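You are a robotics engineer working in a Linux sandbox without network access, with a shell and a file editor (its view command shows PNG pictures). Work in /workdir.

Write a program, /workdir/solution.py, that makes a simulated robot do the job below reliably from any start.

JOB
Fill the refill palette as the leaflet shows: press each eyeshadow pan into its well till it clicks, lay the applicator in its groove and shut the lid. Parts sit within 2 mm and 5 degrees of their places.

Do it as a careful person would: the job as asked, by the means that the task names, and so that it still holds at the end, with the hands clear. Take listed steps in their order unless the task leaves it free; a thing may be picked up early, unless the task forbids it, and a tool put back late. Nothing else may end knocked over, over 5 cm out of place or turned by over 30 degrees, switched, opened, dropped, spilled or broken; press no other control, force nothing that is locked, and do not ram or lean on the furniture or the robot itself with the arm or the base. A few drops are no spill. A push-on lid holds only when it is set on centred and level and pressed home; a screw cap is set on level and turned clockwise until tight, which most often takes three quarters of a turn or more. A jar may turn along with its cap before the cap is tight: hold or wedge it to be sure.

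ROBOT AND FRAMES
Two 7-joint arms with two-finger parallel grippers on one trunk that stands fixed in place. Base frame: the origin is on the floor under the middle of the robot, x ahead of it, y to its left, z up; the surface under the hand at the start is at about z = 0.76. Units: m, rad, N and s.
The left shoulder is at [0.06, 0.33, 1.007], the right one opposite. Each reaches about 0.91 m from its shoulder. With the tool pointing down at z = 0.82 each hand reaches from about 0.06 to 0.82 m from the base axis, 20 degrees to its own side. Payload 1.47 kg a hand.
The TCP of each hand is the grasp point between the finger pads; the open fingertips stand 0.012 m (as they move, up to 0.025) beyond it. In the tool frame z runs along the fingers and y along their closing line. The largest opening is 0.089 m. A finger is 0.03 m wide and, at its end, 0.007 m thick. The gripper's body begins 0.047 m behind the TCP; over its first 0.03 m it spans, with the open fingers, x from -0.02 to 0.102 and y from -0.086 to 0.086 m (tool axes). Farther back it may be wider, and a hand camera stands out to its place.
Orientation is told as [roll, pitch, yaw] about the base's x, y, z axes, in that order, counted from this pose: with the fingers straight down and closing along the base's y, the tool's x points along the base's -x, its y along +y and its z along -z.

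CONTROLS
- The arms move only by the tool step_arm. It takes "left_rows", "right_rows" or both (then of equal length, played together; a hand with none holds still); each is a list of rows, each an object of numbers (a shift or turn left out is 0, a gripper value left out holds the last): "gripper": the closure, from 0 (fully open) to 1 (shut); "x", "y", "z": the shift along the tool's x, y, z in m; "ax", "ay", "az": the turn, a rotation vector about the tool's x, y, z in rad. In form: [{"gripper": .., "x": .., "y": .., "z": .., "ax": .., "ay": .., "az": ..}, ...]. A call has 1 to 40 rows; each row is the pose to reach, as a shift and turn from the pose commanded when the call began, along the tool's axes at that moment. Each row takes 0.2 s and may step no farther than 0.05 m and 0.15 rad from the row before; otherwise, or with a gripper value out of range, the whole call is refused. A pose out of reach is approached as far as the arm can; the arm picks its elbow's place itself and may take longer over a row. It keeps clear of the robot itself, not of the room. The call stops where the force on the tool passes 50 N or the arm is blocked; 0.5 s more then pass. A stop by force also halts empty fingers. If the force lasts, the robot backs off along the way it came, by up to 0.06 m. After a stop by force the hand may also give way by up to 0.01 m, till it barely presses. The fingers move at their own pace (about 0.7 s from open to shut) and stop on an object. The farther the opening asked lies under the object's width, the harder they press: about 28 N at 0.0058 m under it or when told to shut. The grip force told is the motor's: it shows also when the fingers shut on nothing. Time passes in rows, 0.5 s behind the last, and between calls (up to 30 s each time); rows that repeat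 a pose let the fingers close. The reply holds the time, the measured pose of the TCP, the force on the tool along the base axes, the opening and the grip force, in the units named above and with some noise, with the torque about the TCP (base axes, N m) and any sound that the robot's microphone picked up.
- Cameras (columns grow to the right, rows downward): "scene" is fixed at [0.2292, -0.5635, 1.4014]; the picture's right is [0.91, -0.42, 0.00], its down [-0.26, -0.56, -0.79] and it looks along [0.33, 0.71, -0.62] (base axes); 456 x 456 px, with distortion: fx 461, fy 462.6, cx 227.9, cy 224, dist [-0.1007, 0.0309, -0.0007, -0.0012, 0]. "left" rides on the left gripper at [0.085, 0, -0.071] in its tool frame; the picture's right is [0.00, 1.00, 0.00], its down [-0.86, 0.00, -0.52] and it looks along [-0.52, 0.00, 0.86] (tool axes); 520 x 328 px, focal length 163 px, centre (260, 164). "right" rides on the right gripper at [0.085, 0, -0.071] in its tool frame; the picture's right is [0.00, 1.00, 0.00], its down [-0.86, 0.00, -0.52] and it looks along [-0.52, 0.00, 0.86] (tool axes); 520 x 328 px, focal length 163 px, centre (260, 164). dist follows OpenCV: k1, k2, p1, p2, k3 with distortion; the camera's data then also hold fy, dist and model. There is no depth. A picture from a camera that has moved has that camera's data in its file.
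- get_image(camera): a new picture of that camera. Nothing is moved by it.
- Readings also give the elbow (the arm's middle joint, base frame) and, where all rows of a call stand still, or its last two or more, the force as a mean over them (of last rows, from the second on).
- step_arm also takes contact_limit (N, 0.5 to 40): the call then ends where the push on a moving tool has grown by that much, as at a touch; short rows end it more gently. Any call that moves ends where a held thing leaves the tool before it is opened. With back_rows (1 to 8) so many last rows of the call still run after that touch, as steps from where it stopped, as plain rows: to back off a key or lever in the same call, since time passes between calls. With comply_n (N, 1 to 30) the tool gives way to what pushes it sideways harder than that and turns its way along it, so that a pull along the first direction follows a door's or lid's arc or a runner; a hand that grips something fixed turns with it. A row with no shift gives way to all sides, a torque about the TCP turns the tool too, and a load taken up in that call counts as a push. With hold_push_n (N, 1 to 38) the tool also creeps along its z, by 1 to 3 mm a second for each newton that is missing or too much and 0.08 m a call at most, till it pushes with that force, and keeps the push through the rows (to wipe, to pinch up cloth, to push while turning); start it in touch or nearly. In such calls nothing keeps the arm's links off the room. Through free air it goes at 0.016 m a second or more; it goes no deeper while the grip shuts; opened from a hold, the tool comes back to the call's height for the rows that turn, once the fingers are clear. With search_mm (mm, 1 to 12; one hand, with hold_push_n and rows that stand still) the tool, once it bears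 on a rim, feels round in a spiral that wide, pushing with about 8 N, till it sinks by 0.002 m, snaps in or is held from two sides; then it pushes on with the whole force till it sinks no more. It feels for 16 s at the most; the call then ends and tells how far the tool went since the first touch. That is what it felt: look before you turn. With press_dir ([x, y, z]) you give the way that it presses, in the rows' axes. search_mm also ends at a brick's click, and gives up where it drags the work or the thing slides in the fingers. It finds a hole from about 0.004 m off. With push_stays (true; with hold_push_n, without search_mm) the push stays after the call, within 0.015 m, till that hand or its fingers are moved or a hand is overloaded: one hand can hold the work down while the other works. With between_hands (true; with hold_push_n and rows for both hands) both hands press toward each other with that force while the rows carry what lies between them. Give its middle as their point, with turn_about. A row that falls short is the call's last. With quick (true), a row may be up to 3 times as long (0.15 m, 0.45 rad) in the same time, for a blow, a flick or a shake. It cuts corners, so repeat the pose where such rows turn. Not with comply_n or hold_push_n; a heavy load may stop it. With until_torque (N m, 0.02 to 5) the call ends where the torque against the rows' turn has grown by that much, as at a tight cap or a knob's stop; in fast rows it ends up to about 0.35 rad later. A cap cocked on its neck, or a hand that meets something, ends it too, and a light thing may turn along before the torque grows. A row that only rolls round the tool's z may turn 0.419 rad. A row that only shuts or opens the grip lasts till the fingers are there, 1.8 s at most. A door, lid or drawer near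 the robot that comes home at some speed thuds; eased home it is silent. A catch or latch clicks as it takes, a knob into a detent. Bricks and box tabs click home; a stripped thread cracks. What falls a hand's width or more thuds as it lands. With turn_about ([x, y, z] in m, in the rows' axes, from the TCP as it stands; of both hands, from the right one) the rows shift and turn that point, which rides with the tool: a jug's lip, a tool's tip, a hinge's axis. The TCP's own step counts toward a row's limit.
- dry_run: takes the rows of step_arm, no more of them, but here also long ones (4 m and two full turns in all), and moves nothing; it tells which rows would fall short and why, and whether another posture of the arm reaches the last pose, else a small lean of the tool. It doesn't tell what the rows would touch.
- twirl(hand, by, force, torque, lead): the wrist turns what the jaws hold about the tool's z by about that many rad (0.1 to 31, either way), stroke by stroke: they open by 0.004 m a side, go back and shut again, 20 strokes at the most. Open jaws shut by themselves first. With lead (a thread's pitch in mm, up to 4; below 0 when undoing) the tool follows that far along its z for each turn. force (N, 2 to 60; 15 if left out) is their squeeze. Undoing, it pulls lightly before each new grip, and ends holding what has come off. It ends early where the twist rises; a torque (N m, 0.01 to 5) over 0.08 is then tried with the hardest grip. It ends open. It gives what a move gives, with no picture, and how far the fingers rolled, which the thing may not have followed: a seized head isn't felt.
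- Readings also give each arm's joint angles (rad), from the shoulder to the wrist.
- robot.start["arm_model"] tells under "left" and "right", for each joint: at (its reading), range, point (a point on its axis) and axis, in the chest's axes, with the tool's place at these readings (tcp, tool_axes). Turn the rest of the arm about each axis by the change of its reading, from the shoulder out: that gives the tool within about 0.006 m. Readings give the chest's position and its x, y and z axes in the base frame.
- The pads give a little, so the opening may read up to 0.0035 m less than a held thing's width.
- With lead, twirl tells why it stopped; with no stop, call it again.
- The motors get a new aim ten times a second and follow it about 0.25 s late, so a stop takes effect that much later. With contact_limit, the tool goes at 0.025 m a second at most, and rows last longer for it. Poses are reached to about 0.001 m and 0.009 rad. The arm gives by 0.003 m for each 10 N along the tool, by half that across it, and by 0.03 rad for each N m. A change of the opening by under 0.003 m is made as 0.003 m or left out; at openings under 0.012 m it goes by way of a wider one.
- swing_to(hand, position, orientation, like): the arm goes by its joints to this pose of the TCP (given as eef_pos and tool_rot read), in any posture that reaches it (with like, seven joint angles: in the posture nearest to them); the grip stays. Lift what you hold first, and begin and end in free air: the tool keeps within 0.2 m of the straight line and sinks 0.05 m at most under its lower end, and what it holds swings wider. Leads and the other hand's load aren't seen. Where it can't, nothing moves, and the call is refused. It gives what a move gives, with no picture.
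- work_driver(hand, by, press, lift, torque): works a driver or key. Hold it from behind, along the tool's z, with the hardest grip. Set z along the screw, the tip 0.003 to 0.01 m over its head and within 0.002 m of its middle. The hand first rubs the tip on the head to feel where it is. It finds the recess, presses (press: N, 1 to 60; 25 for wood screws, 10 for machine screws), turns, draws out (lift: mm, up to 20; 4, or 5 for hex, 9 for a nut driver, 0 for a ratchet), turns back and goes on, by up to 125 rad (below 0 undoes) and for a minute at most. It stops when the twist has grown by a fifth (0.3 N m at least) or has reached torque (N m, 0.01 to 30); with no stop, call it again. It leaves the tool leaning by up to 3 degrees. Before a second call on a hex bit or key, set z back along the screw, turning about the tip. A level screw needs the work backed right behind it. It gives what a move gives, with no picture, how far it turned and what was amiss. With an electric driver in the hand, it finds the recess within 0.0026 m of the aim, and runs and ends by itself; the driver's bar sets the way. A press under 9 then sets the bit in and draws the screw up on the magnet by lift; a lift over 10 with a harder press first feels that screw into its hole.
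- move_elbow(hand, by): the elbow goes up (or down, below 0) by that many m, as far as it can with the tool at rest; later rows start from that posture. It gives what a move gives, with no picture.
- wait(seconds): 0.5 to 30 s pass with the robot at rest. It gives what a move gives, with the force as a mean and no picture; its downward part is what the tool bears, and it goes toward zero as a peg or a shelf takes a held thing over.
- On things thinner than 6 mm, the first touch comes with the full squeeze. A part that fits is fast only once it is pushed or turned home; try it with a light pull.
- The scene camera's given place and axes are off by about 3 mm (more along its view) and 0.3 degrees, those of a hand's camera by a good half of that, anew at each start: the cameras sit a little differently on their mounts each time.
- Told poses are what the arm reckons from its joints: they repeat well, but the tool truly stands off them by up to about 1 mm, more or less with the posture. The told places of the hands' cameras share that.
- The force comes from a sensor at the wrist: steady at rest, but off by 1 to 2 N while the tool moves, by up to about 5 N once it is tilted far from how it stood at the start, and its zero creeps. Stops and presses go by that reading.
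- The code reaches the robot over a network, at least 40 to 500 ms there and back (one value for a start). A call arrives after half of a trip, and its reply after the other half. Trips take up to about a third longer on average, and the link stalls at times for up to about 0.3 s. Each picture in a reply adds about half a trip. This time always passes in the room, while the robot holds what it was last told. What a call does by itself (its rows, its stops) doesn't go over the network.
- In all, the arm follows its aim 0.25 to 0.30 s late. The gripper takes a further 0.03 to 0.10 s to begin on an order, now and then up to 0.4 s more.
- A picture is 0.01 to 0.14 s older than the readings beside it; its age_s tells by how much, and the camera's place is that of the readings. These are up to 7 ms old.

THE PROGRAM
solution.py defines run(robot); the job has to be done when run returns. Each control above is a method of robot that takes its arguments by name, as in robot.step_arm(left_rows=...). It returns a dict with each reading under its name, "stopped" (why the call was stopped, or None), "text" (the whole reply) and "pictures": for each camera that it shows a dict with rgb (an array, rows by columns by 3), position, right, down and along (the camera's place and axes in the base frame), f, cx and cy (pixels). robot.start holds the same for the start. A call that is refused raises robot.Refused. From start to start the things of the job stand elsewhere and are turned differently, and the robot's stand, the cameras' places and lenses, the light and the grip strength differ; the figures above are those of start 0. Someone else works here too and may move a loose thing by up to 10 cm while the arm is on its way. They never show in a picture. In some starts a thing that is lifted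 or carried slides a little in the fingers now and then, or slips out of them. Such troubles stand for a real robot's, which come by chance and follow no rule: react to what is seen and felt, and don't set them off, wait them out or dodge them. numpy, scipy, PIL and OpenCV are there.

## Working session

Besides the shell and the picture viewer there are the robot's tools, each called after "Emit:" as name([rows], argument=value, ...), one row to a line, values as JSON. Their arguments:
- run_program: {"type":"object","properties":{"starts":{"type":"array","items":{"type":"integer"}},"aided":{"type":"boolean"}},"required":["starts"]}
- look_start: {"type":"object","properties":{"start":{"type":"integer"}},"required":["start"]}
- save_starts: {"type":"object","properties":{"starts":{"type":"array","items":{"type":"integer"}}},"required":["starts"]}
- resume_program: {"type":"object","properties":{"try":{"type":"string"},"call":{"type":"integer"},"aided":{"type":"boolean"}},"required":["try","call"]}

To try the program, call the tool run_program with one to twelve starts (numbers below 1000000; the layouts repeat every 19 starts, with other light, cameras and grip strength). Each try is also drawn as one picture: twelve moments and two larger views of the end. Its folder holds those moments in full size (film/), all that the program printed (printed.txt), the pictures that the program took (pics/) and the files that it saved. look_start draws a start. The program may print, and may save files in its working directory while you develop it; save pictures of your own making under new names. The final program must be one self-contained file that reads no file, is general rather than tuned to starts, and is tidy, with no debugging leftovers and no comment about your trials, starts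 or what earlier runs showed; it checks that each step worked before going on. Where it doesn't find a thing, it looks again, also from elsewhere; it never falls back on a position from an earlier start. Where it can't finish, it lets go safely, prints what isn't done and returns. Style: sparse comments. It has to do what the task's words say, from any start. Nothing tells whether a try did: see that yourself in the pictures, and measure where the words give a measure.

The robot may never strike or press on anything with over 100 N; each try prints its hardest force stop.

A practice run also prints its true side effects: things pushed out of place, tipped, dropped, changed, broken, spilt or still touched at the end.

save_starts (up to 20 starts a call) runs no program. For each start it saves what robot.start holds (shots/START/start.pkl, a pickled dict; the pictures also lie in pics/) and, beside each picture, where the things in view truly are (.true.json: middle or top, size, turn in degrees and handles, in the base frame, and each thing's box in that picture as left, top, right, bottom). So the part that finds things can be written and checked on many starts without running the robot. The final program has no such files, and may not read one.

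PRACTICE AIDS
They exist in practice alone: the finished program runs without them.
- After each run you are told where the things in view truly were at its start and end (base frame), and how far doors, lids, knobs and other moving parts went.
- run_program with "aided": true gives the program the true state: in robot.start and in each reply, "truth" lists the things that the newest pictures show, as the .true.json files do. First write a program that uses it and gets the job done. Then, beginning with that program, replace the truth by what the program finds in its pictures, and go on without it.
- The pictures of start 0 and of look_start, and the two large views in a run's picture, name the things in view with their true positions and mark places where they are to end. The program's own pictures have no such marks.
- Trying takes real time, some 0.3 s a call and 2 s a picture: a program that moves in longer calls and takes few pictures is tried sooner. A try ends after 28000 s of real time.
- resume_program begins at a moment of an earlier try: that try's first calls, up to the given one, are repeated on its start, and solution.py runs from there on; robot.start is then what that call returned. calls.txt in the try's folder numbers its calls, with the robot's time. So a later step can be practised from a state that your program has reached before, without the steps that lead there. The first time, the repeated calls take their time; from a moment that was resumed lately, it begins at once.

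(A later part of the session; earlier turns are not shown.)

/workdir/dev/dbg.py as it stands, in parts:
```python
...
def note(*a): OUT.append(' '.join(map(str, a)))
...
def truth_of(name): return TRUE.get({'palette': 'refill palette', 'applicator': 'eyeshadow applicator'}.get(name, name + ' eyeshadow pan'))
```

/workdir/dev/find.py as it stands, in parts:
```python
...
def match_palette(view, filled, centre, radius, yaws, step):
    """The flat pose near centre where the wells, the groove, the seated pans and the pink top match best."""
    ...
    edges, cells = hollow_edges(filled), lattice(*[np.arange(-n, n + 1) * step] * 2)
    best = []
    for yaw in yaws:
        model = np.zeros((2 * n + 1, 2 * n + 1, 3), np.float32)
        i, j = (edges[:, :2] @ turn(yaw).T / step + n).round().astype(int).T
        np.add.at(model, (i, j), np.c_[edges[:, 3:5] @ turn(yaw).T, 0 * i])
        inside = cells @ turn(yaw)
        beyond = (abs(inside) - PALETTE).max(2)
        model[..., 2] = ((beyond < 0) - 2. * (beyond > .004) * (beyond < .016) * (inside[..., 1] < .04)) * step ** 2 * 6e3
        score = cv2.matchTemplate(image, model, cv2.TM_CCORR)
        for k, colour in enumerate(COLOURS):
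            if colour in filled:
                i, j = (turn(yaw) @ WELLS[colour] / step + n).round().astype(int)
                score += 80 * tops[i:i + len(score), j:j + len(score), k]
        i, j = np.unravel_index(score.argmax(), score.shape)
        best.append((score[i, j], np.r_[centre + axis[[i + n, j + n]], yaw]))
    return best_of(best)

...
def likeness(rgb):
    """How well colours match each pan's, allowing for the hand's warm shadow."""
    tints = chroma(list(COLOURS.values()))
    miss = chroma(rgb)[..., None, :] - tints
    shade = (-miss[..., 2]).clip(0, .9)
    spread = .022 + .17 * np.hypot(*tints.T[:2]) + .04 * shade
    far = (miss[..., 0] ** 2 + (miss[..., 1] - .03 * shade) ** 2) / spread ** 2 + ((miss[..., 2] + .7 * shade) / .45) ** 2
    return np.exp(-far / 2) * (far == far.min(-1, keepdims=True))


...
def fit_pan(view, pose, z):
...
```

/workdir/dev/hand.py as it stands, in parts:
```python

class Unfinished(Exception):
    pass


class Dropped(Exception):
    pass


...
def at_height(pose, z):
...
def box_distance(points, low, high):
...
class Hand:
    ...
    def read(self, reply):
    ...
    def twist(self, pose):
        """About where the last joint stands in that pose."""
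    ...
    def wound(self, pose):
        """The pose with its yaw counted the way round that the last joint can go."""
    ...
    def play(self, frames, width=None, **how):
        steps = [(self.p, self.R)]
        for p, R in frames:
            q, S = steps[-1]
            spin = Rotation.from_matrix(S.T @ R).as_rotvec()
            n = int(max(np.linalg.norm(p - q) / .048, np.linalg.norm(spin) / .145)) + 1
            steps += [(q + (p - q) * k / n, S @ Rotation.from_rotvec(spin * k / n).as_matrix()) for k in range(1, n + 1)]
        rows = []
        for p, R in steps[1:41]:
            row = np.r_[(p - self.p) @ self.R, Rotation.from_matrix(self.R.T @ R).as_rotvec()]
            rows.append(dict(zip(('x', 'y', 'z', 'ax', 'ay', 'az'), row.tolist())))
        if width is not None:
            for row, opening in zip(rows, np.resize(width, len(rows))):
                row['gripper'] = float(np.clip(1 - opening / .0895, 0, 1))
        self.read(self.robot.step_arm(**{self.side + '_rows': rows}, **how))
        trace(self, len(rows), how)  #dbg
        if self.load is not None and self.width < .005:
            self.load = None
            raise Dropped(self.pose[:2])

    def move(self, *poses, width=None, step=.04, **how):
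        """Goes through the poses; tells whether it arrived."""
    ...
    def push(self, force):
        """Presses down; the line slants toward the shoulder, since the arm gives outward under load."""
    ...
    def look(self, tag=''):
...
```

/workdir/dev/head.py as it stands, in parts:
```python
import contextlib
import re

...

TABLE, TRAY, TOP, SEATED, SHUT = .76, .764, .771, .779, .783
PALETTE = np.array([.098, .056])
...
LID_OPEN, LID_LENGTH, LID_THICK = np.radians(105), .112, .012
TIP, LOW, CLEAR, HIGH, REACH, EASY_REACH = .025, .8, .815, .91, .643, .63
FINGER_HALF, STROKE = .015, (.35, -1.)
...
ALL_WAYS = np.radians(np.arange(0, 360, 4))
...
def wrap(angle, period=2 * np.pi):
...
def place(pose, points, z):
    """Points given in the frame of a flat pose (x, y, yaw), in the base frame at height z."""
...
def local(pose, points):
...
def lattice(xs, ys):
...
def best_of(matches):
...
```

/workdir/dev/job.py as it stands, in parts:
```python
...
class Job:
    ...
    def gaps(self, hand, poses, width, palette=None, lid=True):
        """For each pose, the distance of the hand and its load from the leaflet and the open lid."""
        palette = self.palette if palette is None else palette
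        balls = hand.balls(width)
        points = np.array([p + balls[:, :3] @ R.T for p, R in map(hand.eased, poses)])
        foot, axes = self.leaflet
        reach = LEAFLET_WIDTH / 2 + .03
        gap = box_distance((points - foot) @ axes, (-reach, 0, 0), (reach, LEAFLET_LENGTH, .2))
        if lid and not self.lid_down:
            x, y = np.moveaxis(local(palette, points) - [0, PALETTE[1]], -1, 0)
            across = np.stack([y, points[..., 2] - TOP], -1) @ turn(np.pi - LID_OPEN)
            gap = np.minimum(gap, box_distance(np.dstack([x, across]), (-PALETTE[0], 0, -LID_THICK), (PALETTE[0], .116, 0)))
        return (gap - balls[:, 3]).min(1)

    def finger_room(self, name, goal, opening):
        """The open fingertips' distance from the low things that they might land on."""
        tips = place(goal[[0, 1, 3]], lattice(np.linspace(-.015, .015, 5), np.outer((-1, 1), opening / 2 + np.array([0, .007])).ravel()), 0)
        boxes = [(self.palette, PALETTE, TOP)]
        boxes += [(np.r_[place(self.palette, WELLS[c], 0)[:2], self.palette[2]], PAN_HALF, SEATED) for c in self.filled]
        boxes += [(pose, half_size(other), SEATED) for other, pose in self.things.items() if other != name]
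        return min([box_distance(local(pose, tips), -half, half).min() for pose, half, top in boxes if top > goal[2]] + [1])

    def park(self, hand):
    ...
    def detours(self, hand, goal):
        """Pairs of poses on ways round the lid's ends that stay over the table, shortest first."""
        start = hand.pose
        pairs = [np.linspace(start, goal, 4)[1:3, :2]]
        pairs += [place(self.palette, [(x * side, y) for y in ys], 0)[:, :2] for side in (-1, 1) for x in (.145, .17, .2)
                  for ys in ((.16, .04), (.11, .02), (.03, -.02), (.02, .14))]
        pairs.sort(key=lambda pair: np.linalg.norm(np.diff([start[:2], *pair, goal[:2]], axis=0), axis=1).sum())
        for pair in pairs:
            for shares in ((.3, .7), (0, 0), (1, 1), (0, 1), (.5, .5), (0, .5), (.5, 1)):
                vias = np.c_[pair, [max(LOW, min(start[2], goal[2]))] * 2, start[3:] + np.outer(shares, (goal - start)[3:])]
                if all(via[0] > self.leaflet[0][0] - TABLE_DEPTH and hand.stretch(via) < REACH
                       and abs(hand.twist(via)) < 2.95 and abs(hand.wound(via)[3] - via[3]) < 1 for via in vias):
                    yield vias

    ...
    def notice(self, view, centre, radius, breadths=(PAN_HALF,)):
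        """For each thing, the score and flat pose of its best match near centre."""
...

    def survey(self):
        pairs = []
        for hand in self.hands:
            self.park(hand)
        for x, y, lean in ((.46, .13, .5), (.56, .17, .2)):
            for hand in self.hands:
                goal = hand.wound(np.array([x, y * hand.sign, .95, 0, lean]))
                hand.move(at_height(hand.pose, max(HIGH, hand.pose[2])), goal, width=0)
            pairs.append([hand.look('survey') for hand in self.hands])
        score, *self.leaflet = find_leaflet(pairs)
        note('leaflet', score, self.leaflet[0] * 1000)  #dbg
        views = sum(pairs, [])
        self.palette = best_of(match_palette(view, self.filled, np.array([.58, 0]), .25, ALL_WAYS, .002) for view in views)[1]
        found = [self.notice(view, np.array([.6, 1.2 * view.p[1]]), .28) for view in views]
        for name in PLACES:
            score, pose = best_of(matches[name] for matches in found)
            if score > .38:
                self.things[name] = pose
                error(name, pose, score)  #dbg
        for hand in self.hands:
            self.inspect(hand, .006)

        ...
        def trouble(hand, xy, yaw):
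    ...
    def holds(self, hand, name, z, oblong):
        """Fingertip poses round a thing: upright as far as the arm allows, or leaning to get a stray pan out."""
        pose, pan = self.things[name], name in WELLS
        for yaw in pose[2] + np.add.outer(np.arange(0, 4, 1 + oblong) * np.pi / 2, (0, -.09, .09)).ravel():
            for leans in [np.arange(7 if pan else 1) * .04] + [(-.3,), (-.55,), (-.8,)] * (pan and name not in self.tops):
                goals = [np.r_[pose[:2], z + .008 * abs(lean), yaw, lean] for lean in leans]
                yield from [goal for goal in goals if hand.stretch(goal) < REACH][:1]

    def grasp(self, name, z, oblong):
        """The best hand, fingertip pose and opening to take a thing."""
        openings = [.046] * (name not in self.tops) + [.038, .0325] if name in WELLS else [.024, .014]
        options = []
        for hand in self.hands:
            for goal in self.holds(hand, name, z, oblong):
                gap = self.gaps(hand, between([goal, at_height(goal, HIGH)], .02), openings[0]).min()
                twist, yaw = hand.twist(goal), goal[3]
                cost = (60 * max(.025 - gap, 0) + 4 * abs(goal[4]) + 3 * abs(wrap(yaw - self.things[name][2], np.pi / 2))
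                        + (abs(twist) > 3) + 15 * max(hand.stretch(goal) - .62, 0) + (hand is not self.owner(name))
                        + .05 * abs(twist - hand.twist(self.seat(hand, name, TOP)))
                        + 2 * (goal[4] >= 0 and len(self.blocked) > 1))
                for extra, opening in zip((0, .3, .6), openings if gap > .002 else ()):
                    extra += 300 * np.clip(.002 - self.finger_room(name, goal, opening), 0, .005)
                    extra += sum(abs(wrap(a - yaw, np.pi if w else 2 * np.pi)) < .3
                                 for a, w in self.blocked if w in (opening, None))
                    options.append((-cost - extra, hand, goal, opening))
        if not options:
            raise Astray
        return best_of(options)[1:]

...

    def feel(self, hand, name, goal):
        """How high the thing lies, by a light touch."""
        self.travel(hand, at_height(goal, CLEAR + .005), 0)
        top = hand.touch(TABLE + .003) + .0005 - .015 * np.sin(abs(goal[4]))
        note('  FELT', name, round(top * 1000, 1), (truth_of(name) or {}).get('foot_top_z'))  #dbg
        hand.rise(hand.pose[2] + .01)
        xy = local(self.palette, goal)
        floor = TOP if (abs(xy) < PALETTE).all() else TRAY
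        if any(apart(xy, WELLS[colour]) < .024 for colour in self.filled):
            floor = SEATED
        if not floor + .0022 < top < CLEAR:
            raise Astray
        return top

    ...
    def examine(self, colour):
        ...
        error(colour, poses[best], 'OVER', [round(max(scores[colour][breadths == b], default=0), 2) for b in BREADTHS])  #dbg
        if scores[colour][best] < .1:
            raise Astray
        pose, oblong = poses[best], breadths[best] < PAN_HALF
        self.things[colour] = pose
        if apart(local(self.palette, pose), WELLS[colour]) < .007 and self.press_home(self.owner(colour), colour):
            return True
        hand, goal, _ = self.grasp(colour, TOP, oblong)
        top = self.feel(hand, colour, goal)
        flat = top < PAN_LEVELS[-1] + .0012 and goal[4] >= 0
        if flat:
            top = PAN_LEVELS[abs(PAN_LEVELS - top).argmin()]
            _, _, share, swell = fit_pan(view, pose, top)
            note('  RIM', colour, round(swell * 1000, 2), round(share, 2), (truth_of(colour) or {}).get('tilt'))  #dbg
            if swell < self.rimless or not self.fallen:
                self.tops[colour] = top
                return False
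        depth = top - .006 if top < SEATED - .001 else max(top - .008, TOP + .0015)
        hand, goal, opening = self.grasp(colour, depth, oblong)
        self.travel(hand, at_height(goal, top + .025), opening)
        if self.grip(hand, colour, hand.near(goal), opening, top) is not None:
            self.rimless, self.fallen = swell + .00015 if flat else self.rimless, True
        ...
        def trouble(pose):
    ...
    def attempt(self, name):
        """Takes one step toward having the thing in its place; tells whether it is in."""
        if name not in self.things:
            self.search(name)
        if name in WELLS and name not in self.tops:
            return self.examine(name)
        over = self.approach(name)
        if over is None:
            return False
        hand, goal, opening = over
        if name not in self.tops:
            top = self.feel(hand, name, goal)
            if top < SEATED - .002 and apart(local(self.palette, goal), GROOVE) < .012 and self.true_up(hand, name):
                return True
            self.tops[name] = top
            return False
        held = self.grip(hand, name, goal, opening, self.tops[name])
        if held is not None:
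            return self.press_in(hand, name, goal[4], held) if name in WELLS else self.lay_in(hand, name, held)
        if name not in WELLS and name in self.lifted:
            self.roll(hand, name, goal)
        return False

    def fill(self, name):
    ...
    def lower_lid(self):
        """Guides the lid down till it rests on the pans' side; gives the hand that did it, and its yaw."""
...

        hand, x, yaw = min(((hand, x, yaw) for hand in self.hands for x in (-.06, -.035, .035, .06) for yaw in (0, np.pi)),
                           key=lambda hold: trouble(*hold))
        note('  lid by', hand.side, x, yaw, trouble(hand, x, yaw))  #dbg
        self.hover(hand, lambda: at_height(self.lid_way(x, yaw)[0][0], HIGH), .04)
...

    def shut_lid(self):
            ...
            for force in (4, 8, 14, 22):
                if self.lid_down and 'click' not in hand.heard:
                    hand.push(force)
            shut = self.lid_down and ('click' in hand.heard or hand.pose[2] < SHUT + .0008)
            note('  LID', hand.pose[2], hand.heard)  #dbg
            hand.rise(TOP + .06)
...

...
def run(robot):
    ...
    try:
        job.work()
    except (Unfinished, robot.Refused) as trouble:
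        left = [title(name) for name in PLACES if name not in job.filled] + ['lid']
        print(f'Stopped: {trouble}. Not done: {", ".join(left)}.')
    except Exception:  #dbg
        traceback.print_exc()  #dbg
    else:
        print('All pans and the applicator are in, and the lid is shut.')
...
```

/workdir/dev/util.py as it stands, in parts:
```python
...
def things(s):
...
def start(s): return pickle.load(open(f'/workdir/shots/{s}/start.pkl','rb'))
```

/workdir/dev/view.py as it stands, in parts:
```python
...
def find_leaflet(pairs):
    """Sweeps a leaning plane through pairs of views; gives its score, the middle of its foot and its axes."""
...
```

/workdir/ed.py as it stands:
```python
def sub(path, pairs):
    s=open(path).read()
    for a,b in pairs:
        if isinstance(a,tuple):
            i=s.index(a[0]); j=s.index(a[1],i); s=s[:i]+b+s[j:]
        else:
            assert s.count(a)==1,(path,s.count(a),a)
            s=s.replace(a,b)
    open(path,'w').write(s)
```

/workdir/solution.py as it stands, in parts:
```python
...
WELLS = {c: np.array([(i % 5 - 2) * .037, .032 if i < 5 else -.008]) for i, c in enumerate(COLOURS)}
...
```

```bash
cd /workdir && python - <<'E'
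from ed import sub
sub('dev/head.py',[
("import contextlib\n",'"""Fills the eyeshadow palette: ten pans, then the applicator, then the lid."""\nimport contextlib\n'),
("TABLE, TRAY, TOP, SEATED, SHUT = .76","# Heights of the table, a tray's floor, the palette's top, a seated pan and the shut lid.\nTABLE, TRAY, TOP, SEATED, SHUT = .76"),
])
sub('dev/find.py',[
("""        model[..., 2] = ((beyond < 0) - 2. * (beyond > .004) * (beyond < .016) * (inside[..., 1] < .04)) * step ** 2 * 6e3
""","""        around = (beyond > .004) & (beyond < .016) & (inside[..., 1] < .04)
        model[..., 2] = ((beyond < 0) - 2. * around) * step ** 2 * 6e3
"""),
("""    far = (miss[..., 0] ** 2 + (miss[..., 1] - .03 * shade) ** 2) / spread ** 2 + ((miss[..., 2] + .7 * shade) / .45) ** 2
""","""    far = (miss[..., 0] ** 2 + (miss[..., 1] - .03 * shade) ** 2) / spread ** 2
    far += ((miss[..., 2] + .7 * shade) / .45) ** 2
"""),
])
sub('dev/hand.py',[
("""            steps += [(q + (p - q) * k / n, S @ Rotation.from_rotvec(spin * k / n).as_matrix()) for k in range(1, n + 1)]
""","""            steps += [(q + (p - q) * k, S @ Rotation.from_rotvec(spin * k).as_matrix()) for k in np.arange(1, n + 1) / n]
""".replace("steps += [(q + (p - q) * k, S @ Rotation.from_rotvec(spin * k).as_matrix()) for k in np.arange(1, n + 1) / n]","for k in np.arange(1, n + 1) / n:\n                steps.append((q + (p - q) * k, S @ Rotation.from_rotvec(spin * k).as_matrix()))")),
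("""class Unfinished(Exception):
    pass""",'''class Unfinished(Exception):
    """The job cannot go on."""'''),
("""class Dropped(Exception):
    pass""",'''class Dropped(Exception):
    """The load has left the fingers at the given place."""'''),
])
sub('dev/job.py',[
("""            gap = np.minimum(gap, box_distance(np.dstack([x, across]), (-PALETTE[0], 0, -LID_THICK), (PALETTE[0], .116, 0)))
""","""            corners = (-PALETTE[0], 0, -LID_THICK), (PALETTE[0], LID_LENGTH + .004, 0)
            gap = np.minimum(gap, box_distance(np.dstack([x, across]), *corners))
"""),
("""        tips = place(goal[[0, 1, 3]], lattice(np.linspace(-.015, .015, 5), np.outer((-1, 1), opening / 2 + np.array([0, .007])).ravel()), 0)
""","""        faces = np.outer((-1, 1), opening / 2 + np.array([0, .007])).ravel()
        tips = place(goal[[0, 1, 3]], lattice(np.linspace(-FINGER_HALF, FINGER_HALF, 5), faces), 0)
"""),
("""        return min([box_distance(local(pose, tips), -half, half).min() for pose, half, top in boxes if top > goal[2]] + [1])
""","""        return min((box_distance(local(pose, tips), -half, half).min() for pose, half, top in boxes if top > goal[2]),
                   default=1)
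"""),
("""        pairs += [place(self.palette, [(x * side, y) for y in ys], 0)[:, :2] for side in (-1, 1) for x in (.145, .17, .2)
                  for ys in ((.16, .04), (.11, .02), (.03, -.02), (.02, .14))]
""","""        pairs += [place(self.palette, [(x * side, y) for y in ys], 0)[:, :2] for side in (-1, 1)
                  for x in (.145, .17, .2) for ys in ((.16, .04), (.11, .02), (.03, -.02), (.02, .14))]
        heights = [max(LOW, min(start[2], goal[2]))] * 2
"""),
("np.c_[pair, [max(LOW, min(start[2], goal[2]))] * 2, start[3:]","np.c_[pair, heights, start[3:]"),
(("    def survey(self):","        found = [self.notice(view, np.array([.6"),'''    def survey(self):
        """Finds the leaflet, the palette and the loose things with both hands' cameras."""
        pairs = []
        for hand in self.hands:
            self.park(hand)
        for x, y, lean in ((.46, .13, .5), (.56, .17, .2), (.42, .2, .6), (.5, .15, .4)):
            for hand in self.hands:
                goal = hand.wound(np.array([x, y * hand.sign, .95, 0, lean]))
                hand.move(at_height(hand.pose, max(HIGH, hand.pose[2])), goal, width=0)
            pairs.append([hand.look('survey') for hand in self.hands])
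            if len(pairs) > 1:
                score, *self.leaflet = find_leaflet(pairs)
                note('leaflet', score, self.leaflet[0] * 1000)  #dbg
                if score > 80:
                    break
        else:
            raise Unfinished('the leaflet was not found')
        views = sum(pairs, [])
        _, self.palette = best_of(match_palette(view, self.filled, np.array([.58, 0]), .25, ALL_WAYS, .002)
                                  for view in views)
'''),
("""        for yaw in pose[2] + np.add.outer(np.arange(0, 4, 1 + oblong) * np.pi / 2, (0, -.09, .09)).ravel():
            for leans in [np.arange(7 if pan else 1) * .04] + [(-.3,), (-.55,), (-.8,)] * (pan and name not in self.tops):
""","""        stray = pan and name not in self.tops
        for yaw in pose[2] + np.add.outer(np.arange(0, 4, 1 + oblong) * np.pi / 2, (0, -.09, .09)).ravel():
            for leans in [np.arange(7 if pan else 1) * .04] + [(-.3,), (-.55,), (-.8,)] * stray:
"""),
("""                twist, yaw = hand.twist(goal), goal[3]
                cost = (60 * max(.025 - gap, 0) + 4 * abs(goal[4]) + 3 * abs(wrap(yaw - self.things[name][2], np.pi / 2))
""","""                twist, yaw = hand.twist(goal), goal[3]
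                askew = wrap(yaw - self.things[name][2], np.pi / 2)
                cost = (60 * max(.025 - gap, 0) + 4 * abs(goal[4]) + 3 * abs(askew)
"""),
("""            _, _, share, swell = fit_pan(view, pose, top)
            note('  RIM', colour, round(swell * 1000, 2), round(share, 2), (truth_of""","""            *_, swell = fit_pan(view, pose, top)
            note('  RIM', colour, round(swell * 1000, 2), (truth_of"""),
("""        hand, x, yaw = min(((hand, x, yaw) for hand in self.hands for x in (-.06, -.035, .035, .06) for yaw in (0, np.pi)),
                           key=lambda hold: trouble(*hold))
""","""        hand, x, yaw = min(((hand, x, yaw) for hand in self.hands for x in (-.06, -.035, .035, .06)
                            for yaw in (0, np.pi)), key=lambda hold: trouble(*hold))
"""),
("""                if self.lid_down and 'click' not in hand.heard:
                    hand.push(force)
            shut = self.lid_down and ('click' in hand.heard or hand.pose[2] < SHUT + .0008)
""","""                if self.lid_down and ('click' not in hand.heard or hand.pose[2] > SHUT + .002):
                    hand.push(force)
            shut = self.lid_down and hand.pose[2] < SHUT + (.002 if 'click' in hand.heard else .0008)
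"""),
("""    except (Unfinished, robot.Refused) as trouble:
""","""    except Exception as trouble:
        traceback.print_exc()  #dbg
"""),
("""    except Exception:  #dbg
        traceback.print_exc()  #dbg
""",""),
])
E
cat > build.sh <<'E'
cd /workdir/dev
if [ "$1" = final ]; then cat head.py view.py find.py hand.py job.py | grep -v '#dbg' | sed -E "s/\.look\('[a-z ]+'( \+ name)?\)/.look()/; s/def look\(self, tag=''\)/def look(self)/" > ../solution.py; else cat head.py dbg.py view.py find.py hand.py job.py > ../solution.py; fi
python -m py_compile ../solution.py
E
sh build.sh final; grep -n "look(" solution.py; awk 'length>120' solution.py; cat > undef.py <<'E'
import symtable,builtins,sys
src=open('solution.py').read(); top=symtable.symtable(src,'s','exec'); G={s.get_name() for s in top.get_symbols() if s.is_assigned() or s.is_imported() or s.is_namespace()}
def walk(t):
    for s in t.get_symbols():
        if s.is_global() and s.is_referenced() and s.get_name() not in G and not hasattr(builtins,s.get_name()): print('undefined',s.get_name(),t.get_name())
        if t.get_type()=='function' and s.is_local() and not s.is_referenced() and s.get_name() not in('_','self','.0') and not any(s.get_name() in [x.get_name() for x in c.get_symbols()] for c in t.get_children()): print('unused',s.get_name(),t.get_name())
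    for c in t.get_children(): walk(c)
walk(top)
E
python undef.py
```

```text
539:    def look(self):
714:            pairs.append([hand.look() for hand in self.hands])
753:            if self.see_palette(hand, hand.look(), play, wide=True):
762:            view = hand.look()
784:            found.append(self.notice(hand.look(), goal[:2] - [.02, 0], .25, breadths)[name])
850:            if self.see_palette(hand, hand.look()) and np.linalg.norm(shift) < .008:
894:        pose = self.locate(hand.look(), name, self.things[name], top, .05)
954:    def overlook(self, name):
963:        return hand.look()
967:        view = self.overlook(colour)
1129:                    self.see_palette(hand, hand.look())
unused sign __init__
unused filled hollow_edges
unused pose block
unused corners block
unused rise fit_palette
unused inner match_pans
unused way push
unused robot __init__
unused name finger_room
unused side detours
unused x detours
unused detours route
unused yaw trouble
unused hand holds
unused z holds
unused yaw holds
unused name feel
unused yaws overlook
unused x lid_way
unused yaw lid_way
```

```bash
cd /workdir && python - <<'E'
from ed import sub
sub('dev/job.py',[
("def feel(self, hand, name, goal):","def feel(self, hand, goal):"),
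("note('  FELT', name, round(top * 1000, 1), (truth_of(name) or {}).get('foot_top_z'))","note('  FELT', 'it', round(top * 1000, 1))"),
("self.feel(hand, colour, goal)","self.feel(hand, goal)"),
("self.feel(hand, name, goal)","self.feel(hand, goal)"),
])
E
cat > dev/x6.py <<'E'


def _work(self):
    self.filled = list(WELLS)
    self.survey()
    for n in self.filled: self.things.pop(n, None)
    self.things['applicator'] = np.array([.6092, -.4101, 1.257])
    self.fill('applicator')
    self.shut_lid()
Job.work = _work
E
sh build.sh; cat dev/x6.py >> solution.py; grep -B3 -A3 "== applicator" runs/028_start69/trace.txt | cut -c1-150; sed -n '245,256p' runs/028_start69/calls.txt | cut -c1-120
```

```text
    l t619.4 n4 [560.6   4.3 795.5] y-101.6 l-0.0 j[ 1.   0.7 -0.6]-1.69 f[0.  0.1 0.3] w12.1  
  look 61 slid side -1.5
  found palette [610.2  -6.3 258.4] err None 590 321 0.87 2.3
== applicator
    l t627.5 n32 [607.6 201.6 812.7] y-259.8 l0.2 j[ 0.5  0.5 -0.3]1.28 f[0.  0.3 0.4] w24.0  
  look 62 above applicator side -1.5
  found applicator [609.3 204.1 100.6] err None 0.59
245 612.8 s step_arm
246 614.2 s step_arm
247 616.0 s step_arm
248 617.6 s step_arm
249 619.4 s step_arm
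250 619.8 s get_image
251 627.5 s step_arm
252 628.0 s get_image
253 630.2 s step_arm
254 632.2 s step_arm
255 633.8 s step_arm
256 634.2 s get_image
```

Emit:
resume_program(try="028_start69", call=250)

```text
start 69: the program ran to its end; ended at 941 s after 109 calls; force stops 0; side effects: none; picture: runs/029_start69/film.png
truly, at the start (base frame, m): refill palette middle [0.638, -0.014, 0.765], turned -102.0 degrees; eyeshadow applicator middle [0.61, 0.204, 0.775], turned -80.0 degrees; cream eyeshadow pan middle [0.717, -0.232, 0.77], turned -87.0 degrees; yellow eyeshadow pan middle [0.65, 0.242, 0.77], turned -69.0 degrees; orange eyeshadow pan middle [0.663, -0.261, 0.77], turned -94.0 degrees; red eyeshadow pan middle [0.698, 0.276, 0.77], turned -90.0 degrees; pink eyeshadow pan middle [0.717, -0.287, 0.77], turned -80.0 degrees; green eyeshadow pan middle [0.718, -0.177, 0.77], turned -94.0 degrees; teal eyeshadow pan middle [0.708, 0.222, 0.77], turned -83.0 degrees; blue eyeshadow pan middle [0.664, -0.201, 0.77], turned -101.0 degrees; purple eyeshadow pan middle [0.66, 0.183, 0.77], turned -90.0 degrees; brown eyeshadow pan middle [0.718, 0.168, 0.77], turned -76.0 degrees; little powder bowl middle [0.66, 0.46, 0.776], turned -90.0 degrees; right refill tray middle [0.669, -0.231, 0.765], turned -91.0 degrees; stopwatch lanyard middle [0.633, -0.389, 0.763]; stopwatch lanyard middle [0.637, -0.393, 0.762]
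truly, at the end (base frame, m): refill palette middle [0.612, -0.006, 0.765], turned -102.0 degrees; eyeshadow applicator middle [0.571, 0.003, 0.77], turned -101.0 degrees; cream eyeshadow pan middle [0.658, 0.06, 0.773], turned -102.0 degrees; yellow eyeshadow pan middle [0.651, 0.024, 0.773], turned -102.0 degrees; orange eyeshadow pan middle [0.643, -0.012, 0.773], turned 78.0 degrees; red eyeshadow pan middle [0.636, -0.048, 0.773], turned 168.0 degrees; pink eyeshadow pan middle [0.628, -0.085, 0.773], turned -12.0 degrees; green eyeshadow pan middle [0.619, 0.068, 0.773], turned -102.0 degrees; teal eyeshadow pan middle [0.611, 0.032, 0.773], turned -101.0 degrees; blue eyeshadow pan middle [0.604, -0.004, 0.773], turned 168.0 degrees; purple eyeshadow pan middle [0.597, -0.04, 0.773], turned -102.0 degrees; brown eyeshadow pan middle [0.589, -0.076, 0.773], turned -101.0 degrees; stopwatch lanyard middle [0.633, -0.389, 0.763]; stopwatch lanyard middle [0.637, -0.393, 0.762]; little powder bowl middle [0.66, 0.46, 0.776], turned -90.0 degrees; knotted lanyard hank middle [0.668, -0.382, 0.767], turned -98.0 degrees
truly, parts that move: refill palette lid turns from 0 (shut) to 105 (open) degrees: 105 at the start, -0 to 105 on the way, -0 at the end
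All pans and the applicator are in, and the lid is shut.
```

```bash
cd /workdir && sed -n '/== applicator/,$p' runs/029_start69/trace.txt | grep -E "found appl|DUD|FELT|look|LID" | sed 's/ side.*//; s/err None//' | paste -sd' ' | tr -s ' ' | cut -c1-2500
```

```text
 look 6 above applicator found applicator [ 607.5 -376.4 78.7] 0.14 DUD applicator look 7 search applicator look 8 search applicator look 9 search applicator look 10 search applicator look 11 search applicator look 12 search applicator look 13 search applicator found applicator [ 631.7 -312.8 176. ] 0.15585452 look 14 above applicator found applicator [ 608. -287.9 134.8] 0.09 DUD applicator look 15 search applicator look 16 search applicator look 17 search applicator look 18 search applicator look 19 search applicator found applicator [ 636. -131.5 0. ] 0.24022979 DUD applicator look 20 search applicator look 21 search applicator look 22 search applicator look 23 search applicator look 24 search applicator look 25 search applicator found applicator [611.1 205.1 100. ] 0.42304316 look 26 above applicator found applicator [610.1 201.9 100.6] 0.58 FELT it 779.4 look 27 above applicator found applicator [609.2 205.1 100.4] 0.58 look 28 gripped applicator look 29 hover look 30 hover found applicator [569.5 3.5 79.1] 0.6 look 31 seated applicator look 32 hover look 33 lid LID 0.7832005124965823 ['click'] look 34 shut
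```

```bash
cd /workdir && sh build.sh
```

```text
(no output)
```

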